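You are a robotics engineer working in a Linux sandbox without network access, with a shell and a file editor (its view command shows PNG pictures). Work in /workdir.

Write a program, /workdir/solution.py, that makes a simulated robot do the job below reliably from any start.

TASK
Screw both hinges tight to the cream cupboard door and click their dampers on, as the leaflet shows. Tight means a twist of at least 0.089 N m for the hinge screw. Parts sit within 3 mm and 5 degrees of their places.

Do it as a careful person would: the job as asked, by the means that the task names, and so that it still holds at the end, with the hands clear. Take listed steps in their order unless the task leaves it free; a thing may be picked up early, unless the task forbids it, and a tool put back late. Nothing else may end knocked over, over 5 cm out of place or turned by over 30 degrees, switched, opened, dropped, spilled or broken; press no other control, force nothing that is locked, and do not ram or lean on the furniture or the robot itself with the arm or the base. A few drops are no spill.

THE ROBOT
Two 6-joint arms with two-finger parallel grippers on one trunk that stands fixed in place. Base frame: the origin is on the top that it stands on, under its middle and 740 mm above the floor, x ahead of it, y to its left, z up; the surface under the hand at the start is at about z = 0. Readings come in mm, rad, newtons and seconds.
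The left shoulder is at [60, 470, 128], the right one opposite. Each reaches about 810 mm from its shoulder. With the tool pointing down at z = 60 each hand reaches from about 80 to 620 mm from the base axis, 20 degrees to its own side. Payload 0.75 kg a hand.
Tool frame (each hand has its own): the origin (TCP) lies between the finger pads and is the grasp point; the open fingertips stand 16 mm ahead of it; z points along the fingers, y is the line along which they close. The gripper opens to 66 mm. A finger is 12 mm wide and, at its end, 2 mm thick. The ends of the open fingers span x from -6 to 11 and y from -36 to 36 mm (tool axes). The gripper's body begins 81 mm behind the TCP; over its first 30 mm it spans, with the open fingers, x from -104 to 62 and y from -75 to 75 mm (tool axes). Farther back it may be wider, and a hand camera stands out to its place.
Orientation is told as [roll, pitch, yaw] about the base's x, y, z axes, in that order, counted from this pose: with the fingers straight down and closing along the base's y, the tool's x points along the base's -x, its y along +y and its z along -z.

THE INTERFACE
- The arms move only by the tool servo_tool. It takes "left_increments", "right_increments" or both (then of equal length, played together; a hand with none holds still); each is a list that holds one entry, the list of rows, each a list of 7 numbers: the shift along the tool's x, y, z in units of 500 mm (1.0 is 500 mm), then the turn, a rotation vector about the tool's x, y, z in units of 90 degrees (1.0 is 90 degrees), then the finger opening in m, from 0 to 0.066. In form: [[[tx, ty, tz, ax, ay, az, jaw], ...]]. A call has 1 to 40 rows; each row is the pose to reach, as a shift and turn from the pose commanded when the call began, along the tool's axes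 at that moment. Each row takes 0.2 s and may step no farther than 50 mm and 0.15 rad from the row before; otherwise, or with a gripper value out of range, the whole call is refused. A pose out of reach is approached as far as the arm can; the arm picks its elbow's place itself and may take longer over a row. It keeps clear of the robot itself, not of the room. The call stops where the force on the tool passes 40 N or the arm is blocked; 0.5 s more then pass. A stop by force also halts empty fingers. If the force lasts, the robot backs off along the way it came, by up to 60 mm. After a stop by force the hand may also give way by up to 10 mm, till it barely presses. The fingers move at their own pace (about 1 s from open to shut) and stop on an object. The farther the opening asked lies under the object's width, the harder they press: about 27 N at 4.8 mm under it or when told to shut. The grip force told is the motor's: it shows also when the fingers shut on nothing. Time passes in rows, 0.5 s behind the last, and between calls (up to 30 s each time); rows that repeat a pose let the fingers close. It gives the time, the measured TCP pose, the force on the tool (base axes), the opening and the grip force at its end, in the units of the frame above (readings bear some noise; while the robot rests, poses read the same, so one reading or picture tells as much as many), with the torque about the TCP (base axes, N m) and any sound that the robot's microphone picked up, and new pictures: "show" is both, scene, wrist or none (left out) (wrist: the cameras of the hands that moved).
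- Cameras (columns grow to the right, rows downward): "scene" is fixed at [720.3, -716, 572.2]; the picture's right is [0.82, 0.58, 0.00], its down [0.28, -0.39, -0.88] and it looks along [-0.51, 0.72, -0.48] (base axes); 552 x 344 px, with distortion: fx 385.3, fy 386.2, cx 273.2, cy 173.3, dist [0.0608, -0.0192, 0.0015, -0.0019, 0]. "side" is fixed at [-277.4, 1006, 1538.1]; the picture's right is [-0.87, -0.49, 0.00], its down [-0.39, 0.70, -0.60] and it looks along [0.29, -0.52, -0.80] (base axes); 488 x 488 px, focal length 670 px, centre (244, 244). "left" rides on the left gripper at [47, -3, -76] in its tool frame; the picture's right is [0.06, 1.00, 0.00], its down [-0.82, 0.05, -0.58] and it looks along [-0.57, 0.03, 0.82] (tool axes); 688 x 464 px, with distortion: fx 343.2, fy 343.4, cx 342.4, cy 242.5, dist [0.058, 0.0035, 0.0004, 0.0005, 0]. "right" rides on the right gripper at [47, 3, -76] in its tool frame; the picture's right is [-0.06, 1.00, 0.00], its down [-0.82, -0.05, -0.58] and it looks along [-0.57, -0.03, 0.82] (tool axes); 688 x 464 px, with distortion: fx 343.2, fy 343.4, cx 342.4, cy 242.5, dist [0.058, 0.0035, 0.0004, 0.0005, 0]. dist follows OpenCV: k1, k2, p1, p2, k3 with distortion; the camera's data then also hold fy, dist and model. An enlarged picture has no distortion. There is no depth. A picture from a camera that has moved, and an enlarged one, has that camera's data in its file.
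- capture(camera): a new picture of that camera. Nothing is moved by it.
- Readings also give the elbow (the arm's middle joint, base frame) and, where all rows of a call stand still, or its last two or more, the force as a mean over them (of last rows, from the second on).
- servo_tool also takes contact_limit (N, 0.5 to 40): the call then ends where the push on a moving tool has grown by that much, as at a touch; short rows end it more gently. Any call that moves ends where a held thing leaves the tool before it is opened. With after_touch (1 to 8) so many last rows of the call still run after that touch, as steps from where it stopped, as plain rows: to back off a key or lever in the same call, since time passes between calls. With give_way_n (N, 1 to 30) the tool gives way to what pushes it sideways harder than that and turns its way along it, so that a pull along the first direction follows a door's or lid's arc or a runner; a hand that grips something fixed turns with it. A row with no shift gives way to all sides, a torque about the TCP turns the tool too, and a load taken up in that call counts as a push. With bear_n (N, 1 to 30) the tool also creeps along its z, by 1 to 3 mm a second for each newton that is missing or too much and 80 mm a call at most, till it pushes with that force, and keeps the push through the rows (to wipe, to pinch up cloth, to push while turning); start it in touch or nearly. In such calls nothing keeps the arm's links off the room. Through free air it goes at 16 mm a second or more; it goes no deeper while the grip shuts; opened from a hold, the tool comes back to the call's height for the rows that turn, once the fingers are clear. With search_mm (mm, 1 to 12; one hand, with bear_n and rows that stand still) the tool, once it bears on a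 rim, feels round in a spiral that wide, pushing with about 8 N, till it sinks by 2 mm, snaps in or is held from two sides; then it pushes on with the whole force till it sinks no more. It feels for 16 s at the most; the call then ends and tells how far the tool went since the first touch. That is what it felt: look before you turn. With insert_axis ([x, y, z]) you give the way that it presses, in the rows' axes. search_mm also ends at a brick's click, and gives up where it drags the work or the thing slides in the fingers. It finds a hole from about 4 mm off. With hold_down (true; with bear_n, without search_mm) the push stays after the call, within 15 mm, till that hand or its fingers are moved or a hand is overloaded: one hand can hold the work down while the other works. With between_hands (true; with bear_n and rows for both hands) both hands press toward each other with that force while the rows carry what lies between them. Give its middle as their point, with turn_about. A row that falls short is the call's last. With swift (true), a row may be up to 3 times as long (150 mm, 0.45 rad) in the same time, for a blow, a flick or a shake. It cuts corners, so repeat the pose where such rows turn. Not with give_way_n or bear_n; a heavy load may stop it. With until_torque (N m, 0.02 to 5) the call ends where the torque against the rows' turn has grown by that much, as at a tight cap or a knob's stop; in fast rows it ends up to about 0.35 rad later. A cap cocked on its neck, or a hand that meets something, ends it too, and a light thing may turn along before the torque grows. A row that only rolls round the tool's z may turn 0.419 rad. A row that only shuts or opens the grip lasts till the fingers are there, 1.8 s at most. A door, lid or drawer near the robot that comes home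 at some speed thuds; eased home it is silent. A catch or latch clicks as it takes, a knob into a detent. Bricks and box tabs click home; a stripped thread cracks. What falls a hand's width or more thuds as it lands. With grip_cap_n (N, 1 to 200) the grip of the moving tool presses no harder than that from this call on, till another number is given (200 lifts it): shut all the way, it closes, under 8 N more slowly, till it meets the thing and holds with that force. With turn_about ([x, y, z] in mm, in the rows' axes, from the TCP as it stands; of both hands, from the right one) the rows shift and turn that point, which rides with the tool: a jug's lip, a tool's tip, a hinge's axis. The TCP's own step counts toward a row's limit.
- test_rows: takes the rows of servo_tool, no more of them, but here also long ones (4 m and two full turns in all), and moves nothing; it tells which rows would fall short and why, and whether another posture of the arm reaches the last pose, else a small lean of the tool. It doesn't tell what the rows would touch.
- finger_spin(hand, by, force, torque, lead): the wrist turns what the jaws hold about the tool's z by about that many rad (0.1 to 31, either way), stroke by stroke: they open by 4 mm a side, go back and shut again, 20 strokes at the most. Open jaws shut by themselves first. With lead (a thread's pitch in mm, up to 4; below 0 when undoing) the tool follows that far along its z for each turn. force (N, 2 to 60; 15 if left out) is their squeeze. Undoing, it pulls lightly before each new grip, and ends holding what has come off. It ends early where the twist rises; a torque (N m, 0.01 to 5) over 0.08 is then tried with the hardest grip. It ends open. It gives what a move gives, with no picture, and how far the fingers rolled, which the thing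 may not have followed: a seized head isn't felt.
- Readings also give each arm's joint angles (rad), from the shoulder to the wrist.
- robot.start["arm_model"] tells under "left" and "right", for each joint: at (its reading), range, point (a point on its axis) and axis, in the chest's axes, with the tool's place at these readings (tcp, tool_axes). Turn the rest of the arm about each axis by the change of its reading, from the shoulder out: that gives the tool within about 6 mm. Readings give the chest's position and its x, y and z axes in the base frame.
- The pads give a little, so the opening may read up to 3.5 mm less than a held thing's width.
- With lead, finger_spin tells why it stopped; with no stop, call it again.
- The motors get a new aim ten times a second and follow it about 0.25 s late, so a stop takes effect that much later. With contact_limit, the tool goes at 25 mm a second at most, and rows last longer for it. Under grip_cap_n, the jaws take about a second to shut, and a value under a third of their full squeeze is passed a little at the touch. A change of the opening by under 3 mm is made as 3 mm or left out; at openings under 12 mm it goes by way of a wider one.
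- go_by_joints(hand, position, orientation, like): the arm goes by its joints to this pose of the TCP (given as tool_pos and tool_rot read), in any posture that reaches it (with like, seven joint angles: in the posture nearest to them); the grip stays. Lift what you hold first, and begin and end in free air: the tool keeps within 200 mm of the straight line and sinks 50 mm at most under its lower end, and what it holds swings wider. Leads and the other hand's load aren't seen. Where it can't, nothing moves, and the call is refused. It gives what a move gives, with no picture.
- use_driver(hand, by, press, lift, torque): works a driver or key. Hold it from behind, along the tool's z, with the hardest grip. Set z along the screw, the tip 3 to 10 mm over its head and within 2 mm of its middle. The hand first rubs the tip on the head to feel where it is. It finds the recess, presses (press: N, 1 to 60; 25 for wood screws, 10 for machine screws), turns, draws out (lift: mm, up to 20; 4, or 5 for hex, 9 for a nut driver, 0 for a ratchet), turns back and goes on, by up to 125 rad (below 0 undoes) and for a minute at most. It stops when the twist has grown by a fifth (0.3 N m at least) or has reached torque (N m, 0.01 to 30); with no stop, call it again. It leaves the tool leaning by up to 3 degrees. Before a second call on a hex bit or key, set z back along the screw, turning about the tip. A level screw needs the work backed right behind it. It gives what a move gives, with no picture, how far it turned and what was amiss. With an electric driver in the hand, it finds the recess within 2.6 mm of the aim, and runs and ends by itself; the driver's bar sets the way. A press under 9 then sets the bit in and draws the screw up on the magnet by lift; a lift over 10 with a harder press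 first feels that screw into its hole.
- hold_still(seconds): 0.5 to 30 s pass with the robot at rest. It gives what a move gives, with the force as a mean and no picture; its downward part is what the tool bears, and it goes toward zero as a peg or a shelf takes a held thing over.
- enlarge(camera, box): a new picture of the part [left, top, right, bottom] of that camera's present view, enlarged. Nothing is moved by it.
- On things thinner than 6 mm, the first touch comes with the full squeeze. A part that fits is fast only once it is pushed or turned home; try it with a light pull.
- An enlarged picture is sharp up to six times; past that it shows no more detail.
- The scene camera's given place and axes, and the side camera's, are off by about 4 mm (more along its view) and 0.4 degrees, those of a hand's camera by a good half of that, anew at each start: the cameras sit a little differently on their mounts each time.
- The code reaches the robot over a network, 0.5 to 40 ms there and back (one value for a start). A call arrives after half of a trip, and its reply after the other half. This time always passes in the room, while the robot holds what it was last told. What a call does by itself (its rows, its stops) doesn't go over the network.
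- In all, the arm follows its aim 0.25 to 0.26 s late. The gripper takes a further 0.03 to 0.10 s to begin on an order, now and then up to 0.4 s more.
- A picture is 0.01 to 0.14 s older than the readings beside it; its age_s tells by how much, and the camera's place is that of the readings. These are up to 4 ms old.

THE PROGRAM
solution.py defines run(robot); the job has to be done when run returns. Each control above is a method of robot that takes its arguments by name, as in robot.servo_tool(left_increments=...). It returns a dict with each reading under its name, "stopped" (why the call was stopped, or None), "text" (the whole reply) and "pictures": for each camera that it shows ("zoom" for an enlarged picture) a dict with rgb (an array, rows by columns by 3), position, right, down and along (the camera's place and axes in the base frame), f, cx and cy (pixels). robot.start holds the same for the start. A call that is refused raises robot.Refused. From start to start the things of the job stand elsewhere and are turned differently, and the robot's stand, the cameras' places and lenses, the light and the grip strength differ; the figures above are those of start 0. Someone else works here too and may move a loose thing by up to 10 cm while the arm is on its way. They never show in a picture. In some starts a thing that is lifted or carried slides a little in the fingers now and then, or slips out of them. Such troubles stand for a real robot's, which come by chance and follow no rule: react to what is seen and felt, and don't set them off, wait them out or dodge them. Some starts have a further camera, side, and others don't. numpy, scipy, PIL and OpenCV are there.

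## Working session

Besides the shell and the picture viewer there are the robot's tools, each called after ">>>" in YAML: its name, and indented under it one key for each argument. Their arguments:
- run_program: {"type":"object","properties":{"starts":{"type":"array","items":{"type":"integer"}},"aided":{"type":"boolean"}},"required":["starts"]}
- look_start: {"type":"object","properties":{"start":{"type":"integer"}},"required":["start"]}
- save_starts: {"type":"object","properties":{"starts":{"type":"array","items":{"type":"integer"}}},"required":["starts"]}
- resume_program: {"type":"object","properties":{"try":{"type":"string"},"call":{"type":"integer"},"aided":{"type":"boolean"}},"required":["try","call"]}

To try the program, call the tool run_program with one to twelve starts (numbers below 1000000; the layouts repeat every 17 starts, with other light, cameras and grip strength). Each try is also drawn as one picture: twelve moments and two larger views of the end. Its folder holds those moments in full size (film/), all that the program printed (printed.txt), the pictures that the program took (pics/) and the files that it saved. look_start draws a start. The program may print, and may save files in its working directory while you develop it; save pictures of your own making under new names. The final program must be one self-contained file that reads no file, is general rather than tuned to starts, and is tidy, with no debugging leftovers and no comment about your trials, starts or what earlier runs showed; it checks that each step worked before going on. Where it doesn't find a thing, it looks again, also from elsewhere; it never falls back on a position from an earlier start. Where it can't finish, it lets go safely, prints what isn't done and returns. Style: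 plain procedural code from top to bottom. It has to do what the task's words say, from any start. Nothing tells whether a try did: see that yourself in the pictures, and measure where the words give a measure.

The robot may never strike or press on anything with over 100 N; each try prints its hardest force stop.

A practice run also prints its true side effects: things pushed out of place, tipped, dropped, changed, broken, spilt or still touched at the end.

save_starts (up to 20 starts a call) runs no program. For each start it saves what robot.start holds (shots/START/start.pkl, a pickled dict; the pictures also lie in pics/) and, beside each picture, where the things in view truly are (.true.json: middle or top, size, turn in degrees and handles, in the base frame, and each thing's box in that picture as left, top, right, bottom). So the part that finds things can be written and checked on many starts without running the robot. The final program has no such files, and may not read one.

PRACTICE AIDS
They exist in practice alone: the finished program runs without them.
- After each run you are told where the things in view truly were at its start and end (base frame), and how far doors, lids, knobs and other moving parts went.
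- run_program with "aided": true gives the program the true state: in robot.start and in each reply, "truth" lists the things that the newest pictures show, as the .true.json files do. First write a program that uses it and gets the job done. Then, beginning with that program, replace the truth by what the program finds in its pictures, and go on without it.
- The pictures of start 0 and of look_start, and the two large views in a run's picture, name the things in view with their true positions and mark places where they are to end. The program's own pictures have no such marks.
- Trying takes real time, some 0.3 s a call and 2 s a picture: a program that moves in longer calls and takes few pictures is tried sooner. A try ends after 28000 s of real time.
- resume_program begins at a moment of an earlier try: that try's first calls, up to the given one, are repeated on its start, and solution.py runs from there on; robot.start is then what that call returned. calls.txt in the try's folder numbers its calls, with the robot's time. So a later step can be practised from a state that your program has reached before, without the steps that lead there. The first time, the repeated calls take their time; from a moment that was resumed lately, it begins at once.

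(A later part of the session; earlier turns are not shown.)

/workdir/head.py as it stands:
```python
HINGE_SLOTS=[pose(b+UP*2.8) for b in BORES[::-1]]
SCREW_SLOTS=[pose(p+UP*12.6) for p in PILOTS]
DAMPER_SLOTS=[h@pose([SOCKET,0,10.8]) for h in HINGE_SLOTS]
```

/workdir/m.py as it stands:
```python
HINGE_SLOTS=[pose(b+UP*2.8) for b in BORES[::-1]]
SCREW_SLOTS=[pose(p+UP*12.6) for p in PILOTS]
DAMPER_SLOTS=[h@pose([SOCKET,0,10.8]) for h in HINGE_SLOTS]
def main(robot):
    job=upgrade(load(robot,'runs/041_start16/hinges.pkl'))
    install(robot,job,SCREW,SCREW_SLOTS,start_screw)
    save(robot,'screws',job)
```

```bash
cd /workdir && ls && wc -l src/*.py dev.py m.py head.py && cat src/a_geometry.py src/b_motion.py
```

```text
H.pkl
H2.pkl
an.py
an2.py
an3.py
build.sh
cards.py
dev.py
ed.py
fits.pkl
head.py
lib.py
lib0.py
lib1.py
lst.py
m.py
m_full.py
mont.py
pics
plot.py
runs
shots
show.py
solution.py
src
src_old1
src_old2
start0
t.py
t2.py
v
vis1.py
viz.py
  178 src/a_geometry.py
  174 src/b_motion.py
  250 src/c_door.py
  268 src/d_parts.py
  177 src/e_room.py
  204 src/f_survey.py
  121 src/g_find.py
  345 src/h_handle.py
  101 dev.py
    7 m.py
    3 head.py
 1828 total
"""Fits two cup hinges to the cupboard door, screws them tight and clicks their dampers on.

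Lengths are in mm and angles in rad. Poses are 4 x 4 matrices in the work frame: its origin
lies on the table under the middle of the door, x points away from the robot and z up.
"""
import itertools

import cv2
import numpy as np
from scipy import ndimage
from scipy.optimize import least_squares
from scipy.spatial.distance import cdist
from scipy.spatial.transform import Rotation

# ---------------------------------------------------------------- geometry

UP = np.array([0.0, 0.0, 1.0])
DOWN = np.diag([-1.0, 1.0, -1.0])
inverse = np.linalg.inv
norm = np.linalg.norm


def turn(vector):
    return cv2.Rodrigues(np.array(vector, float))[0]


def turn_vector(rotation):
    return Rotation.from_matrix(rotation).as_rotvec()


def about_y(angle):
    c, s = np.cos(angle), np.sin(angle)
    return np.array([[c, 0, s], [0, 1, 0], [-s, 0, c]])


def about_z(angle):
    c, s = np.cos(angle), np.sin(angle)
    return np.array([[c, -s, 0], [s, c, 0], [0, 0, 1]])


def pose(position=(0, 0, 0), rotation=np.eye(3)):
    matrix = np.eye(4)
    matrix[:3, :3] = rotation
    matrix[:3, 3] = position
    return matrix


def apply(frame, points):
    return np.asarray(points, float) @ frame[:3, :3].T + frame[:3, 3]


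def shifted(frame, shift):
    return pose(frame[:3, 3] + shift, frame[:3, :3])


def nudged(frame, change):
    """The frame moved by a shift and turned by a rotation vector about its own origin."""
    return pose(frame[:3, 3] + change[:3], turn(change[3:]) @ frame[:3, :3])


def gap(goal, frame):
    """The change that nudges the frame onto the goal."""
    return np.r_[goal[:3, 3] - frame[:3, 3], turn_vector(goal[:3, :3] @ frame[:3, :3].T)]


def direction(vector):
    return vector / norm(vector)


def aligned(origin, axis, like):
    """The pose at an origin whose z runs along an axis, and whose y is nearest to that of another pose."""
    z = direction(axis)
    x = direction(np.cross(like[:3, 1], z))
    return pose(origin, np.column_stack([x, np.cross(z, x), z]))


def swivelled(frame, pivot, rotation):
    """The frame turned about one of its points and its own axes."""
    return frame @ pose(pivot, rotation) @ pose(-np.array(pivot))


def wrap(angle):
    return (angle + np.pi) % (2 * np.pi) - np.pi


def heading(vector):
    return np.arctan2(vector[1], vector[0])


def level(angle):
    return np.array([np.cos(angle), np.sin(angle), 0.0])


def attitude(yaw, pitch=0.0, roll=0.0):
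    """A tool rotation. At a positive pitch the fingers point back, toward the hand camera's side."""
    return about_z(yaw) @ about_y(pitch) @ turn([roll, 0, 0]) @ DOWN


def grid(xs, ys, zs):
    return np.stack(np.meshgrid(xs, ys, zs, indexing='ij'), -1).reshape(-1, 3).astype(float)


# ---------------------------------------------------------------- the arms' kinematics

SHOULDER = {'left': np.array([60.0, 470.0, 128.0]), 'right': np.array([60.0, -470.0, 128.0])}
UPPER_ARM = np.array([59.5, 0.0, 300.0])
FOREARM = 300.0
HAND = 199.8
LOWEST = np.array([-3.05, -1.81, 0.42, -3.05, -1.83, -3.05])
HIGHEST = np.array([3.05, 1.22, 3.1, 3.05, 2.19, 3.05])
MOUNT = {'left': pose([47, -2.8, -75.7], turn([-0.48984, -0.4622, 1.4595])),
         'right': pose([47, 2.8, -75.7], turn([-0.46875, -0.4986, 1.5743]))}


def chain(side, q):
    """Elbow, wrist, tool pose and joint axes in the base frame, as the motors read them."""
    waist = about_z(q[0])
    forearm = waist @ about_y(q[1] + q[2])
    rolled = forearm @ about_z(q[3])
    hand = rolled @ about_y(q[4]) @ about_z(q[5])
    elbow = SHOULDER[side] + waist @ about_y(q[1]) @ UPPER_ARM
    wrist = elbow + FOREARM * forearm[:, 2]
    axes = np.array([UP, waist[:, 1], waist[:, 1], forearm[:, 2], rolled[:, 1], hand[:, 2]])
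    return elbow, wrist, pose(wrist + HAND * hand[:, 2], hand), axes


def forward(side, q):
    return chain(side, q)[2]


def backward(side, tool, bent=1):
    """The elbow-up joint angles for a tool pose, with the wrist bent down (1) or up (-1).

    Beyond reach the arm comes out straight.
    """
    reach = tool[:3, 3] - HAND * tool[:3, 2] - SHOULDER[side]
    upper, span = norm(UPPER_ARM), norm(reach)
    kink = np.arctan2(UPPER_ARM[0], UPPER_ARM[2])
    bend = np.arccos(np.clip((span ** 2 - upper ** 2 - FOREARM ** 2) / (2 * upper * FOREARM), -1, 1))
    lift = np.arctan2(norm(reach[:2]), reach[2]) - np.arctan2(FOREARM * np.sin(bend), upper + FOREARM * np.cos(bend))
    rest = (about_z(heading(reach)) @ about_y(lift + bend)).T @ tool[:3, :3]
    return np.array([heading(reach), lift - kink, bend + kink, heading(bent * rest[:, 2]),
                     bent * np.arccos(np.clip(rest[2, 2], -1, 1)), np.arctan2(bent * rest[2, 1], -bent * rest[2, 0])])


def loads(side, q):
    """The torque of the arm's own weight on each joint, roughly, in N m."""
    elbow, wrist, tool, axes = chain(side, q)
    masses = np.array([1.0, 0.9, 0.8])
    centres = np.array([(SHOULDER[side] + elbow) / 2, (elbow + wrist) / 2, apply(tool, [-10, 0, 80 - HAND])])
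    pivots = np.array([SHOULDER[side], SHOULDER[side], elbow, wrist, wrist, wrist])
    carried = np.array([[1, 1, 1], [1, 1, 1], [0, 1, 1], [0, 0, 1], [0, 0, 1], [0, 0, 1]]) * masses
    levers = carried @ centres - carried.sum(1)[:, None] * pivots
    return 9.81e-3 * (axes[:, 1] * levers[:, 0] - axes[:, 0] * levers[:, 1])


def tool_at(arm, q):
    """Where the tool truly is when the motors read q."""
    return arm['base'] @ forward(arm['side'], q + arm['offset'])


def joints_for(arm, tool):
    """What the motors read when the tool truly is at this pose."""
    return backward(arm['side'], inverse(arm['base']) @ tool, arm['bent']) - arm['offset']


def within_range(q, margin=0.05):
    return bool(np.all(q > LOWEST + margin) and np.all(q < HIGHEST - margin) and abs(q[4]) > 0.2 + margin)


def tool_now(arm):
    return tool_at(arm, arm['q'])


def camera_now(arm):
    return tool_now(arm) @ arm['mount']


# ---------------------------------------------------------------- moving an arm

SAG = np.array([0, -1.2, -9.5, 0, 0, 0]) * 1e-3
SAG_PER_LOAD = np.array([0, -2.6, 0, -17, -8, 0]) * 1e-3
FRICTION = np.array([4.5, 4.1, 7.0, 1.5, 1.0, 4.0]) * 1e-3
FRICTION_PER_LOAD = np.array([0, 1.13, 0, 0, 0, 0]) * 1e-3
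COMPLIANCE = np.array([13.2, 3.0, 4.0, 13.6, 6.5, 80.0]) * 1e-3      # rad for each N m
STEP = np.array([1.6, 1.6, 2.5, 0.4, 0.4, 2.5]) * 1e-3      # the least that a joint can be moved by
DRIFT_LIMIT = np.array([8, 8, 6, 0.05, 0.05, 0.05])


def new_arm(side, reply):
    arm = dict(side=side, base=np.eye(4), offset=np.zeros(6), mount=MOUNT[side],
               drag=np.zeros((2, 6)), jaw=66.0, load=None, weight=0.0, heard='', synced=False,
               views=[], creams=[], fit=np.zeros(18), failures=[])
    take_readings(arm, reply)
    arm['aim'] = arm['q'] + lag(arm, arm['q'], np.zeros(6))
    return arm


def take_readings(arm, reply):
    side = arm['side']
    rotation = Rotation.from_euler('xyz', reply[side + '_tool_rot']).as_matrix() @ DOWN
    arm['bent'] = 1 if reply[side + '_joint angles'][5] >= 0 else -1
    arm['q'] = backward(side, pose(reply[side + '_tool_pos'], rotation), arm['bent'])
    arm['width'] = float(reply[side + '_grip_width'])
    arm['heard'] += str(reply.get('heard', ''))
    arm['reply'] = reply


def lag(arm, q, way):
    """How far the aim has to lead each joint that moves this way (-1, 0 or 1) against sag and friction."""
    weight = loads(arm['side'], q)
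    learned = (arm['drag'][0] * (1 - way) + arm['drag'][1] * (1 + way)) / 2
    return (SAG + SAG_PER_LOAD * weight + (FRICTION + FRICTION_PER_LOAD * abs(weight)) * way + learned
            + strain(arm, q, UP * arm['weight']))


def strain(arm, q, force, point=(0, 0, 0)):
    """How far the aim has to lead the joints for a point of the tool to push with this force."""
    elbow, wrist, tool, axes = chain(arm['side'], q)
    levers = apply(tool, point) - np.array([SHOULDER[arm['side']]] * 2 + [elbow] + [wrist] * 3)
    return COMPLIANCE * (axes * np.cross(levers / 1000, force)).sum(1)


def synchronise(robot, arm):
    """Gives the motors a known aim again after a call that changed it. For free air only."""
    aim = arm['q'] + lag(arm, arm['q'], np.zeros(6))
    tool = forward(arm['side'], aim)
    angles = Rotation.from_matrix(tool[:3, :3] @ DOWN).as_euler('xyz')
    try:
        reply = robot.go_by_joints(hand=arm['side'], position=tool[:3, 3].tolist(), orientation=angles.tolist(),
                                   like=list(arm['reply'][arm['side'] + '_joint angles']))
    except robot.Refused:
        return
    take_readings(arm, reply)
    arm['aim'], arm['synced'] = aim, not reply['stopped']


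def lose_aim(arm):
    arm['aim'], arm['synced'] = arm['q'] + lag(arm, arm['q'], np.zeros(6)), False


def play(robot, arm, aims):
    """Sends the motors through these aims, one a row. False if the arm was stopped on its way."""
    side, steps, last = arm['side'], [], arm['aim']
    for aim in aims:
        change = gap(forward(side, aim), forward(side, last))
        count = int(max(norm(change[:3]) / 42, norm(change[3:]) / 0.13, abs(aim - last).max() / 0.13)) + 1
        steps += [last + (aim - last) * (i + 1) / count for i in range(count)]
        last = aim
    while steps:
        origin, rows = inverse(forward(side, arm['aim'])), []
        while steps and len(rows) < 40 and (not rows or norm(rows[-1][3:6]) < 1.6):
            arm['aim'] = steps.pop(0)
            row = origin @ forward(side, arm['aim'])
            rows.append(np.r_[row[:3, 3] / 500, turn_vector(row[:3, :3]) / (np.pi / 2), arm['jaw'] / 1000].tolist())
        reply = robot.servo_tool(**{side + '_increments': [rows]})
        take_readings(arm, reply)
        if reply['stopped'] or any('out of reach' in key for key in reply):
            lose_aim(arm)
            return False
    return True


def leads(arm, start, path):
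    """The aims that take the joints from start through a list of readings, ahead by their lag."""
    aims, way, last = [], np.zeros(6), start
    for i, q in enumerate(path):
        ahead = path[min(i + 1, len(path) - 1)] - last
        moving = abs(ahead) > STEP
        way, last = np.where(moving, np.sign(ahead), way), np.where(moving, q, last)
        aims.append(q + lag(arm, q, way))
    return aims


def eased(count):
    """Fractions of a way that starts briskly and ends gently."""
    t = np.arange(1, count + 1) / count
    return 1 - (1 - t) ** 2 * (1 + t)


def swing(robot, arm, stops):
    """Turns the joints evenly through a list of readings, and learns their lag at its end anew."""
    path, last = [], arm['q']
    for q in stops:
        change = q - last
        length = norm(gap(forward(arm['side'], q), forward(arm['side'], last))[:3])
        path += [last + change * t for t in eased(int(max(abs(change).max() / 0.1, length / 32)) + 2)]
        last = q
    if not play(robot, arm, leads(arm, arm['q'], path)):
        return False
    miss = np.clip(last - arm['q'], -0.008, 0.008) * (abs(change) > 0.04)
    arm['drag'] += miss * np.array([np.where(change < 0, 0.4, 0.15), np.where(change > 0, 0.4, 0.15)])
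    return True


def slide(robot, arm, goal, speed=12.0):
    """Moves the tool along a straight line, by about speed mm a row."""
    here = tool_now(arm)
    change = gap(goal, here)
    count = int(max(norm(change[:3]), norm(change[3:]) * 200) / speed) + 2
    path = [joints_for(arm, nudged(here, change * t)) for t in eased(count)]
    return all(within_range(q, 0.0) for q in path) and play(robot, arm, leads(arm, arm['q'], path))


def rise(robot, arm, height, speed=12.0):
    return slide(robot, arm, shifted(tool_now(arm), UP * height), speed)


def stroke(arm, end, depth):
    """The aims that rise, swing a little aside and come straight down to a pose, and those that go on by a depth."""
    aside, height = np.cross(UP, level(arm['q'][0])), tool_now(arm)[2, 3] - end[2, 3]
    way = [(up, off) for up, off in ((3, 0), (10, 0), (16, 3)) if up > height]
    way += [(20, 7), (20, 3.5), (18, 0), (13.5, 0), (9, 0), (4.5, 0), (0, 0)]
    beyond = [(-down, 0) for down in np.linspace(0, depth, int(depth / 2.5) + 2)[1:]]
    path = [joints_for(arm, shifted(end, UP * up + aside * off)) for up, off in way + beyond]
    aims = leads(arm, arm['q'], path) if all(within_range(q, 0.0) for q in path) else []
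    return aims[:len(way)], aims[len(way):]


def hover(robot, arm, goal, point, tolerance, depth):
    """Comes down on the goal again and again till a point of the tool is right over its place.

    The joints stick and slip on short ways, but end alike after like strokes.
    Gives the aims that go on down by the depth, or None if the arm can't get there.
    """
    correction, hub = np.zeros(6), pose(point)
    for attempt, gain in enumerate((0.8, 0.6, 0.4, 0.3, 0.3, 0.3, 0.3, 0.3)):
        approach, plunge = stroke(arm, nudged(goal @ hub, correction) @ inverse(hub), depth)
        if not approach or not play(robot, arm, approach):
            return None
        miss = gap(goal @ hub, tool_now(arm) @ hub)
        if norm(miss[:2]) < tolerance * (1 + 0.15 * attempt) and abs(miss[2]) < tolerance + 1:
            break
        correction = np.clip(correction + miss * gain, -DRIFT_LIMIT, DRIFT_LIMIT)
    return plunge


def relax(robot, arm):
    """Stops pressing, and stays in place."""
    return play(robot, arm, [arm['q'] + lag(arm, arm['q'], np.zeros(6))] * 2)


def set_jaw(robot, arm, width):
    """Opens or shuts the fingers and waits till they rest."""
    arm['jaw'] = float(width)
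    for _ in range(4):
        before = arm['width']
        play(robot, arm, [arm['aim']] * 3)
        if abs(arm['width'] - width) < 1.0 or abs(arm['width'] - before) < 0.4:
            break
```

```bash
cd /workdir && cat src/c_door.py src/d_parts.py
```

```text
# ---------------------------------------------------------------- pictures


def project(picture, points, camera=None):
    camera = picture['pose'] if camera is None else camera
    local = (np.asarray(points, float) - camera[:3, 3]) @ camera[:3, :3]
    depth = np.maximum(local[..., 2], 1e-3)
    x, y = local[..., 0] / depth, local[..., 1] / depth
    if 'dist' in picture:
        k1, k2, p1, p2, k3 = picture['dist']
        r2 = np.minimum(x * x + y * y, 4)
        scale = 1 + r2 * (k1 + r2 * (k2 + r2 * k3))
        x, y = x * scale + 2 * p1 * x * y + p2 * (r2 + 2 * x * x), y * scale + p1 * (r2 + 2 * y * y) + 2 * p2 * x * y
    return np.stack([picture['f'] * x + picture['cx'], picture.get('fy', picture['f']) * y + picture['cy']], -1)


def rays(picture, pixels):
    matrix = np.array([[picture['f'], 0, picture['cx']], [0, picture.get('fy', picture['f']), picture['cy']], [0, 0, 1]])
    flat = cv2.undistortPoints(np.array(pixels, float).reshape(-1, 1, 2), matrix,
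                               np.array(picture.get('dist', np.zeros(5)), float)).reshape(-1, 2)
    return np.c_[flat, np.ones(len(flat))] @ picture['pose'][:3, :3].T


def on_plane(picture, pixels, height):
    eye, ways = picture['pose'][:3, 3], rays(picture, pixels)
    return eye + ways * ((height - eye[2]) / np.minimum(ways[:, 2], -0.05))[:, None]


def sample(image, pixels):
    """The image's values at these pixels, and zero outside of it."""
    flat = np.clip(pixels, -9, 9999).astype(np.float32).reshape(-1, 2)
    block = np.vstack([flat, np.zeros((-len(flat) % 512, 2), np.float32)]).reshape(-1, 512, 2)
    values = cv2.remap(image, block, None, cv2.INTER_LINEAR)
    return values.reshape((-1,) + image.shape[2:])[:len(flat)].reshape(pixels.shape[:-1] + image.shape[2:])


def blurred(image, sigma):
    return cv2.GaussianBlur(np.asarray(image, np.float32), (0, 0), sigma)


def finger_points(width, sign):
    """Corners of one finger in the tool frame."""
    sections = [(16, -2.6, 6.9, 1.8), (-10, -7, 12, 9), (-45, -16, 20, 24), (-81, -20, 20, 26)]
    return np.array([[x, sign * (width / 2 + y), z] for z, x0, x1, thick in sections
                     for x in (x0, x1) for y in (0, thick)], float)


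def without_fingers(picture, arm):
    """The picture with this arm's fingers taken out of its mask of free pixels."""
    free = picture['free'].astype(np.uint8)
    for sign in (-1, 1):
        corners = project(picture, apply(tool_now(arm), finger_points(arm['width'], sign)[:12]))
        cv2.fillConvexPoly(free, cv2.convexHull(np.clip(corners, -9999, 9999).astype(np.int32)), 0)
    return dict(picture, free=cv2.erode(free, np.ones((9, 9), np.uint8), borderValue=0).astype(np.float32))


def dress(picture, arm):
    """Adds the camera's true pose, and a mask of what the hand's own fingers leave free."""
    return without_fingers(dict(picture, pose=camera_now(arm), free=np.ones(picture['rgb'].shape[:2])), arm)


def look(robot, arm):
    return dress(robot.capture(camera=arm['side'])['pictures'][arm['side']], arm)


def zoom(robot, arm, centre, radius):
    """An enlarged picture of the ball round a point, or None if that is out of view."""
    lens, camera = robot.start['pictures'][arm['side']], camera_now(arm)
    middle = project(lens, centre, camera)
    half = max(39.0, lens['f'] * radius / max((centre - camera[:3, 3]) @ camera[:3, 2], 30))
    size = np.array(lens['rgb'].shape[1::-1])
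    if np.any(middle < 0) or np.any(middle > size):
        return None
    half = np.minimum([1.48 * half, half], size / 2)
    middle = np.clip(middle, half, size - half)
    box = np.r_[middle - half, middle + half].round().astype(int).tolist()
    return dress(robot.enlarge(camera=arm['side'], box=box)['pictures']['zoom'], arm)


# ---------------------------------------------------------------- the door, and calibration on it

DOOR_HALF = np.array([123.0, 173.0])
DOOR_TOP = 18.0
BORES = np.array([[-100.5, 100.0, DOOR_TOP], [-100.5, -100.0, DOOR_TOP]])
BORE_RADIUS = 17.4
SCREW_PLACES = np.array([[6.0, 24.0, 0.0], [6.0, -24.0, 0.0]])       # from the middle of a cup
PILOTS = (BORES[:, None] + SCREW_PLACES).reshape(-1, 3)
CALIBRATION_SPREAD = np.r_[[0.04] * 6, [3, 3, 5, 0.005, 0.005, 0.005], [60, 60, 5, 0.008, 0.008, 0.05]]


def ring(centre, radius, count):
    angles = np.arange(count) * 2 * np.pi / count
    outward = np.c_[np.cos(angles), np.sin(angles), np.zeros(count)]
    return np.asarray(centre, float) + radius * outward, outward


def outline(corners, height, spacing):
    """Points along a counter-clockwise polygon, with their outward normals."""
    points, normals = [], []
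    for a, b in zip(np.array(corners, float), np.roll(corners, -1, 0)):
        count = max(1, int(round(norm(b - a) / spacing)))
        for t in (np.arange(count) + 0.5) / count:
            points.append([*(a + (b - a) * t), height])
            normals.append(np.array([b[1] - a[1], a[0] - b[0], 0]) / norm(b - a))
    return np.array(points), np.array(normals)


def rectangle(x0, x1, y0, y1):
    return [(x0, y0), (x1, y0), (x1, y1), (x0, y1)]


def door_edges():
    """Points on the rim of the door's top face, with normals that point away from the cream."""
    parts = [outline(rectangle(-DOOR_HALF[0], DOOR_HALF[0], -DOOR_HALF[1], DOOR_HALF[1]), DOOR_TOP, 6.5)]
    for bore in BORES:
        points, outward = ring(bore, BORE_RADIUS, 28)
        parts.append((points, -outward))
    return np.vstack([p for p, _ in parts]), np.vstack([n for _, n in parts])


def edge_normals(picture, points, normals, tangents, camera=None):
    """The pixels of edge points and the edges' normals in the picture."""
    pixels = project(picture, points, camera)
    along = project(picture, points + 0.3 * tangents, camera) - pixels
    across = np.stack([along[..., 1], -along[..., 0]], -1) / (norm(along, axis=-1)[..., None] + 1e-9)
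    side = ((project(picture, points + 0.3 * normals, camera) - pixels) * across).sum(-1)
    return pixels, across * np.where(side < 0, -1, 1)[..., None]


def peaks(strength, offsets):
    """For each row the offset of its highest value, finer than the sampling, and that value."""
    best = np.clip(strength.argmax(1), 1, len(offsets) - 2)
    a, b, c = (strength[np.arange(len(best)), best + k] for k in (-1, 0, 1))
    fine = np.clip(0.5 * (a - c) / np.minimum(a - 2 * b + c, -1e-6), -1, 1)
    return offsets[best] + fine * (offsets[1] - offsets[0]), b


def find_pilots(picture, camera, green, cream):
    """Which pilot holes show as dark dots near their expected pixels, and where."""
    found, pixels = [], []
    for i, expected in enumerate(project(picture, PILOTS, camera)):
        radius = picture['f'] * 2.3 / max((PILOTS[i] - camera[:3, 3]) @ camera[:3, 2], 30)
        half = int(2 * radius + 7)
        x, y = expected.round().astype(int) - half
        patch = green[max(y, 0):max(y + 2 * half + 1, 0), max(x, 0):max(x + 2 * half + 1, 0)]
        if patch.shape != (2 * half + 1, 2 * half + 1):
            continue
        labels, count = ndimage.label(patch < 0.8 * cream)
        for label in range(1, count + 1):
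            dot = labels == label
            if dot.sum() != dot[1:-1, 1:-1].sum() or dot.sum() > 12 * radius ** 2 + 20:
                continue
            dot = ndimage.binary_dilation(dot, iterations=2)
            around = np.median(patch[ndimage.binary_dilation(dot) & ~dot])
            weights = np.clip(around - patch, 0, 0.5 * around) * dot + 1e-9
            centre = np.array(ndimage.center_of_mass(weights))[::-1] + (x, y)
            if norm(centre - expected) < 4:
                found.append(i)
                pixels.append(centre)
    return found, np.array(pixels).reshape(-1, 2)


def swing_onto_door(picture, green, cream, points, normals):
    """Turns the camera till the door's rim lies between cream and table."""
    rgb, camera = picture['rgb'].astype(np.float32), picture['pose']
    red = (rgb[..., 0] > 1.2 * rgb[..., 2]) & (green < 0.8 * cream)
    for width, step, count in ((7.5, 0.044, 3), (3.75, 0.017, 2)):
        inner, outer = blurred(green > 0.85 * cream, width / 3), blurred(red, width / 3)
        span = np.arange(-count, count + 1) * step
        cameras = [camera @ pose(rotation=turn(v)) for v in grid(span, span, span)]
        camera = max(cameras, key=lambda c: (sample(inner, project(picture, points - normals * width, c))
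                                             * sample(outer, project(picture, points + normals * width, c))).sum())
    return camera


def locate_camera(picture, rough):
    """The camera's pose from the door's rim, bores and pilot holes, with its weights; None if it is unsure."""
    green, camera = blurred(picture['rgb'][..., 1], 0.7), picture['pose']
    points, normals = door_edges()
    tangents, on_bore = np.cross(normals, UP), cdist(points, BORES).min(1) < BORE_RADIUS + 1
    face = project(picture, grid(np.linspace(-80, 100, 8), np.linspace(-150, 150, 8), [DOOR_TOP]))
    face = face[sample(picture['free'], face) > 0.5]
    if len(face) < 6:
        return None
    cream = np.percentile(sample(green, face), 80)
    if rough:
        camera = swing_onto_door(picture, green, cream, points, normals)
    for reach in (16, 12, 8, 5, 3, 2)[0 if rough else 2:]:
        pixels, across = edge_normals(picture, points, normals, tangents, camera)
        offsets = np.arange(-reach - 3, reach + 3.01, 0.5)
        profile = sample(green, pixels[:, None] + offsets[:, None] * across[:, None])
        inside = np.c_[np.repeat(profile[:, :1], 3, 1), profile[:, :-7]] > 0.8 * cream
        drop = (profile[:, :-4] - profile[:, 4:]) * inside * (1 - 0.3 * abs(offsets[2:-2]) / (reach + 3))
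        offset, strength = peaks(drop, offsets[2:-2])
        seen = pixels + offset[:, None] * across
        beyond = sample(picture['rgb'], seen + 3 * across).astype(float)
        side_face = ((project(picture, points * [1, 1, 0], camera) - pixels) * across).sum(1)
        usable = (sample(picture['free'], seen) > 0.9) & (on_bore | (reach > 8) | (side_face < 0.5) | (side_face > reach + 2))
        good = usable & (strength > 0.08 * cream) & (abs(offset) < reach) & (on_bore | (beyond[:, 0] > 1.15 * beyond[:, 2]))
        if good.sum() < 40:
            return None
        pilots, dots = find_pilots(picture, camera, green, cream) if reach < 6 else ([], np.zeros((0, 2)))

        def errors(change):
            moved = nudged(camera, change * [1, 1, 1, 0.01, 0.01, 0.01])
            return np.r_[((project(picture, points[good], moved) - seen[good]) * across[good]).sum(1),
                         2 * (project(picture, PILOTS[pilots], moved) - dots).ravel(), 0.003 * change]

        fit = least_squares(errors, np.zeros(6), loss='cauchy', f_scale=reach / 5, max_nfev=12)
        camera = nudged(camera, fit.x * [1, 1, 1, 0.01, 0.01, 0.01])
    if np.median(abs(fit.fun)) > 0.35 or np.sum(on_bore & good & (abs(offset) < 1)) < 0.4 * np.sum(on_bore & usable):
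        return None
    information = fit.jac.T @ fit.jac / 0.4 ** 2
    spread = np.linalg.inv(information) + np.diag([0.1, 0.1, 0.1, 0.06, 0.06, 0.06]) ** 2
    return camera, np.linalg.cholesky(np.linalg.inv(spread)).T * [1, 1, 1, 100, 100, 100]


def set_calibration(arm, fit):
    values = fit * CALIBRATION_SPREAD
    arm.update(fit=fit, offset=values[:6], mount=MOUNT[arm['side']] @ pose(values[6:9], turn(values[9:12])),
               base=pose(values[12:15], turn(values[15:])) @ arm['first base'])


def calibrate(arm):
    """Fits joint offsets, camera mount and the arm's place to all its views of the door."""
    def errors(fit):
        set_calibration(arm, fit)
        return np.concatenate([fit] + [weights @ gap(tool_at(arm, q) @ arm['mount'], camera)
                                       for q, camera, weights in arm['views']])

    fit = least_squares(errors, arm['fit'], loss='soft_l1' if len(arm['views']) < 8 else 'cauchy', f_scale=2.0, max_nfev=10, ftol=1e-3)
    set_calibration(arm, fit.x)
    return np.median(abs(fit.fun[18:]))


def find_door(picture):
    """The door's rough pose, from the largest cream patch of about its size; None without one."""
    cells = grid(np.arange(200, 680, 3), np.arange(-400, 400, 3), [DOOR_TOP]).reshape(160, -1, 3)
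    pixels = project(picture, cells)
    rgb = sample(picture['rgb'], pixels).astype(np.float32)
    bright = np.percentile(rgb[..., 1][rgb[..., 1] > 0], 93)
    cream = (rgb[..., 1] > 0.75 * bright) & (rgb[..., 1] > 0.88 * rgb[..., 0]) & (rgb[..., 2] < 0.97 * rgb[..., 1])
    hidden = sample(picture['free'], pixels) < 0.5
    votes = np.where(hidden, 0, np.where(cream, 1, -1)).astype(np.float32)
    size = (2 * DOOR_HALF[::-1] / 3).astype(int)
    score = cv2.blur(votes, tuple(size), borderType=cv2.BORDER_CONSTANT)
    best = np.unravel_index(score.argmax(), score.shape)
    return pose(cells[best] * [1, 1, 0]) if score.max() > 0.25 else None


# ---------------------------------------------------------------- the shapes of the parts

HINGE_ARM_TOP = 16.0
SOCKET = -49.7
DAMPER_TOP = 17.1
SCREW_LENGTH = 15.0
HEAD_HEIGHT = 4.0
BLOCK_TOP = 70.0


def flat_edges(parts):
    points, normals = (np.vstack(column) for column in zip(*parts))
    return points, normals, np.cross(normals, UP)


def hinge_edges():
    """The edges of a hinge's upper faces. Its origin is on the flange over the cup; its arm runs along -x."""
    half = [(19.4, 11.7), (14, 28.5), (12.5, 31), (10, 32), (1.5, 32), (-1, 30.7), (-2.2, 28.3), (-5.8, 19),
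            (-15.6, 14.2), (-17.3, 12.5)]
    flange = outline([(x, -y) for x, y in half[::-1]] + half, 0, 3.0)
    pocket = outline(rectangle(-13.2, 12.2, -9.5, 9.5), 0, 3.0)
    parts = [(points[points[:, 0] > limit], normals[points[:, 0] > limit])
             for (points, normals), limit in ((flange, -17), (pocket, -6))]
    parts += [outline(rectangle(-88.3, -20.3, -8.4, 8.4), HINGE_ARM_TOP, 3.0),
              outline(rectangle(SOCKET - 7.2, SOCKET + 7.2, -4.5, 4.5), HINGE_ARM_TOP, 3.0)]
    parts += [ring(place, 3.05, 14) for place in SCREW_PLACES]
    parts += [ring([x, 0, HINGE_ARM_TOP], 3.4, 14) for x in (-66, -81)]
    return flat_edges(parts)


HINGE_EDGES = hinge_edges()


def hinge_model(eye):
    """The edges of the hinge that its own arm does not hide from an eye in its frame."""
    points = HINGE_EDGES[0]
    seen = np.ones(len(points), bool)
    for height in (2.0, 9.0, HINGE_ARM_TOP):
        crossing = points + (eye - points) * (height / max(eye[2], 30.0))
        seen &= (points[:, 2] > 1) | (crossing[:, 0] > -17) | (abs(crossing[:, 1]) > 9.5)
    return [column[seen] for column in HINGE_EDGES]


def silhouette(solids, eye, spacing):
    """The outline, as an eye sees it, of convex solids that are each given by their corner points."""
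    view = (solids[0].mean(0) - eye) / norm(solids[0].mean(0) - eye)
    right = np.cross(view, np.eye(3)[abs(view).argmin()])
    axes = np.array([right, np.cross(view, right)]) / norm(right)

    def flat(points):
        return ((points - eye) @ axes.T / ((points - eye) @ view)[:, None] * 1000).astype(np.float32)

    hulls = [solid[cv2.convexHull(flat(solid), returnPoints=False).ravel()] for solid in solids]
    edges = []
    for hull in hulls:
        sides = np.roll(hull, -1, 0) - hull
        ends = np.cumsum(norm(sides, axis=1))
        marks = np.arange(spacing / 2, ends[-1], spacing)
        side = np.searchsorted(ends, marks)
        tangents = sides[side] / norm(sides[side], axis=1)[:, None]
        points = hull[side] + sides[side] - tangents * (ends[side] - marks)[:, None]
        others = [flat(other) for other in hulls if other is not hull]
        clear = [all(cv2.pointPolygonTest(other, tuple(p.tolist()), True) < -1 for other in others) for p in flat(points)]
        edges.append(np.c_[points, np.cross(tangents, view), tangents][clear])
    return np.hsplit(np.vstack(edges), 3)


def turned_solid(profile):
    return np.vstack([ring([0, 0, z], radius, 16)[0] for z, radius in profile])


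def box_solid(x, y, z0, z1, rounding=0.0):
    """The corner points of a box with rounded edges that stands round the z axis."""
    ball = grid(*[[-1, 0, 1]] * 3)
    ball = ball[norm(ball, axis=1) > 0]
    corners = grid([rounding - x, x - rounding], [rounding - y, y - rounding], [z0 + rounding, z1 - rounding])
    return (corners[:, None] + rounding * ball / norm(ball, axis=1)[:, None]).reshape(-1, 3)


HEAD_SOLID = turned_solid([(0, 4.5), (2.7, 4.5), (3.6, 4.0), (HEAD_HEIGHT, 3.2)])
SCREW_SOLIDS = [HEAD_SOLID, turned_solid([(0, 2.35), (1.5 - SCREW_LENGTH, 2.35), (-SCREW_LENGTH, 1.65)])]
DAMPER_SOLIDS = [box_solid(21, 11.4, 7, DAMPER_TOP, 1.6), box_solid(18, 11.4, 0, 9, 0.3),
                 turned_solid([(19, 4), (33, 4), (34, 3)]) @ about_y(np.pi / 2).T + [0, 0, 12.3]]
BIT_SOLIDS = [turned_solid([(0, 0.9), (6.5, 2.9), (23.5, 2.9)]), turned_solid([(23.5, 3.4), (60, 3.4)])]
HANDLE_SOLID = box_solid(21, 21, 110, 220, 6)


def screw_model(eye):
    """A screw's outline. Its origin is under its head, and its tip points along -z."""
    return silhouette(SCREW_SOLIDS, eye, 0.7)


def started_model(eye):
    """What shows of a screw that stands in its hole."""
    edges = screw_model(eye)
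    return [column[edges[0][:, 2] > -8] for column in edges]


def shank_model(eye):
    """What shows of a screw below the fingers that hold it."""
    edges = screw_model(eye)
    return [column[edges[0][:, 2] < -3] for column in edges]


def screw_hole_model(eye):
    """The rim of a screw's hole in the flange of a hinge."""
    return flat_edges([ring([0, 0, 0], 3.2, 36)])


def head_model(eye):
    return silhouette([HEAD_SOLID], eye, 0.5)


def damper_model(eye):
    """A damper's outline. Its origin is under the middle of its body, and its plunger points along x."""
    return silhouette(DAMPER_SOLIDS, eye, 1.5)


def handle_model(eye):
    """The outline of the electric driver's handle. The driver's origin is at its tip, and z runs up its shaft."""
    return silhouette([HANDLE_SOLID], eye, 2.5)


def bit_model(eye):
    edges = silhouette(BIT_SOLIDS, eye, 0.7)
    return [column[edges[0][:, 2] < 26] for column in edges]


def hole_model(eye):
    """The rim of the driver's hole in the tool block."""
    return flat_edges([ring([0, 0, 0], 5.7, 32)])


# ---------------------------------------------------------------- fitting shapes to pictures


def contrast(picture, sigma):
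    """The picture's colours on a scale where equal ratios are equal steps, with hue stressed, and its roughness if it has one."""
    red, green, blue = np.log(blurred(picture['rgb'], sigma) + 12).transpose(2, 0, 1)
    colours = np.dstack([green, 2.5 * (red - green), 1.5 * (green - blue)])
    return np.dstack([0.25 * colours, blurred(picture['rough'], sigma)]) if 'rough' in picture else colours


def roughened(picture, place):
    """Adds a map of what is not smooth in the picture. A thread at this place shows whole in it, whatever it mirrors."""
    scale, image = picture['f'] / norm(place - picture['pose'][:3, 3]), contrast(picture, 1.0)
    slopes = sum(cv2.Sobel(image, cv2.CV_32F, *order, scale=0.125) ** 2 for order in ((1, 0), (0, 1)))
    slope = blurred(np.sqrt(slopes @ [1, 0.3, 0.3]), 0.08 * scale)
    rough = slope ** 4 / (slope ** 4 + max(3 * np.median(slope), 0.1 / scale) ** 4)
    brush = cv2.getStructuringElement(cv2.MORPH_ELLIPSE, (int(0.7 * scale) | 1,) * 2)
    return dict(picture, rough=cv2.erode(cv2.morphologyEx(rough, cv2.MORPH_CLOSE, brush), brush))


def edge_pixels(picture, model, frame):
    """The model's edge points in its own frame, their pixels and their normals in the picture."""
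    local, normals, tangents = model(apply(inverse(frame), picture['pose'][:3, 3]))
    return (local, *edge_normals(picture, apply(frame, local), normals @ frame[:3, :3].T, tangents @ frame[:3, :3].T))


def fit_edges(picture, model, frame, spread, reaches, axes):
    """Moves a frame till its model's edges lie on those in the picture.

    spread tells how far the frame may be off along and about the given axes; reaches are in mm.
    Returns the frame and the share of the edges in view that were found.
    """
    image, change, share = contrast(picture, 1.0), np.zeros(6), 0.0

    def moved(values):
        return nudged(frame, ((values * spread).reshape(2, 3) @ axes.T).ravel())

    for reach in reaches:
        local, pixels, across = edge_pixels(picture, model, moved(change))
        scale = picture['f'] / np.mean((apply(moved(change), local) - picture['pose'][:3, 3]) @ picture['pose'][:3, 2])
        span = max(reach * scale, 2.0)
        offsets = np.linspace(-span, span, int(4 * span) + 1)
        line = pixels[:, None] + offsets[:, None] * across[:, None]
        step = norm(sample(image, line + 1.2 * across[:, None]) - sample(image, line - 1.2 * across[:, None]), axis=-1)
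        offset, strength = peaks(np.minimum(step, 0.15 + 0.3 * step) * (1 - 0.5 * (offsets / span) ** 2), offsets)
        visible = sample(picture['free'], line[:, [0, -1]]).min(1) > 0.9
        good = visible & (strength > 0.04) & (abs(offset) < 0.9 * span)
        if good.sum() < 12:
            return frame, 0.0
        seen = pixels + offset[:, None] * across

        def errors(values):
            return ((project(picture, apply(moved(values), local[good])) - seen[good]) * across[good]).sum(1) / scale

        def cost(values):
            miss = errors(values) / (reach / 4)
            return np.r_[np.sign(miss) * np.sqrt(np.log1p(miss ** 2)), values]

        change = least_squares(cost, change, max_nfev=10).x
        share = np.sum(abs(errors(change)) < 0.6 * span / scale) / visible.sum()
    return moved(change), share


def edge_maps(picture, shrink):
    """How clear an edge the shrunk picture has at each pixel, for eight directions of its normal."""
    image = cv2.resize(contrast(picture, max(0.6, 0.6 * shrink)), None, fx=1 / shrink, fy=1 / shrink, interpolation=cv2.INTER_AREA)
    free = cv2.resize(picture['free'].astype(np.float32), image.shape[1::-1], interpolation=cv2.INTER_AREA)
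    dx, dy = (cv2.Sobel(image, cv2.CV_32F, *order, scale=0.125) for order in ((1, 0), (0, 1)))
    slopes = np.array([norm(dx * np.cos(a) + dy * np.sin(a), axis=-1) for a in np.arange(8) * np.pi / 8])
    clear = np.maximum(slopes - 1.5 * np.roll(slopes, 4, 0), 0)
    return clear / (clear + 0.03) * free


def search(picture, model, frames, radius, step, lying):
    """Slides each frame's model about the picture by up to radius mm. Gives (score, frame) pairs, the best first.

    A frame that is lying keeps its height; any other keeps its distance from the camera.
    """
    eye, along = picture['pose'][:3, 3], picture['pose'][:3, 2]
    middle = model(apply(inverse(frames[0]), eye))[0].mean(0)
    scale = picture['f'] / max((apply(frames[0], middle) - eye) @ along, 30)
    shrink = max(1.0, step * scale)
    half = int(radius * scale / shrink) + 1
    maps = np.pad(edge_maps(picture, shrink), ((0, 0), (half, half), (half, half)))
    size, results = 2 * half + 1, []
    for frame in frames:
        local, pixels, across = edge_pixels(picture, model, frame)
        ways = np.round(np.arctan2(across[:, 1], across[:, 0]) * 8 / np.pi).astype(int) % 8
        total = np.zeros((size, size), np.float32)
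        for (x, y), way in zip(np.round((pixels + 0.5) / shrink - 0.5).astype(int), ways):
            if 0 <= y <= maps.shape[1] - size and 0 <= x <= maps.shape[2] - size:
                total += maps[way, y:y + size, x:x + size]
        offset = (np.array(np.unravel_index(total.argmax(), total.shape))[::-1] - half) * shrink
        centre = apply(frame, middle)
        pixel = project(picture, centre) + offset
        found = on_plane(picture, pixel, centre[2]) if lying else eye + rays(picture, pixel) * ((centre - eye) @ along)
        in_view = max(sample(picture['free'], pixels + offset).sum(), 0.6 * len(local))
        results.append((total.max() / in_view, shifted(frame, found[0] - centre)))
    return sorted(results, key=lambda result: -result[0])


def best_fit(picture, model, frames, radius, step, spread, axes, lying):
    """How well the model fits the picture near one of the frames at best, and its pose there."""
    fits = []
    for _, frame in search(picture, model, frames, radius, step, lying)[:3]:
        frame, share = fit_edges(picture, model, frame, np.array(spread), step * np.array([3.0, 1.6, 0.9, 0.6]), axes)
        fits.append((share * search(picture, model, [frame], 0, step, lying)[0][0], frame))
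    return max(fits, key=lambda fit: fit[0])


def match(picture, model, frames, radius, step, spread, axes=np.eye(3), lying=False):
    """The pose near one of the frames at which the model shows in the picture, or None. step is its grain, in mm."""
    if picture is None:
        return None
    quality, frame = best_fit(picture, model, frames, radius, step, spread, axes, lying)
    return frame if quality > 0.36 else None


def register(picture, arm, model, frame, radius, step):
    """Shifts the arm's calibration and its picture till a thing that is known to be at this pose shows there."""
    found = match(picture, model, [frame], radius, step, [1, 1, 1, 0, 0, 0])
    if found is not None:
        sight, error = direction((frame - picture['pose'])[:3, 3]), (found - frame)[:3, 3]
        arm['base'] = shifted(arm['base'], sight * (error @ sight) - error)
        picture['pose'] = camera_now(arm)
    return found is not None


def placed_by_two_views(first, frame, second, again, length):
    """The pose of a rod that shows at a frame in one picture, moved along the lines of sight till it fits another too."""
    eye, other_eye = first['pose'][:3, 3], second['pose'][:3, 3]
    across = np.cross(again[:3, 2], again[:3, 3] - other_eye)
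    start, end = (eye + sight * (across @ (other_eye - eye)) / (across @ sight)
                  for sight in apply(frame, [[0, 0, 0], [0, 0, length]]) - eye)
    return aligned(start, (end - start) / length, frame)
```

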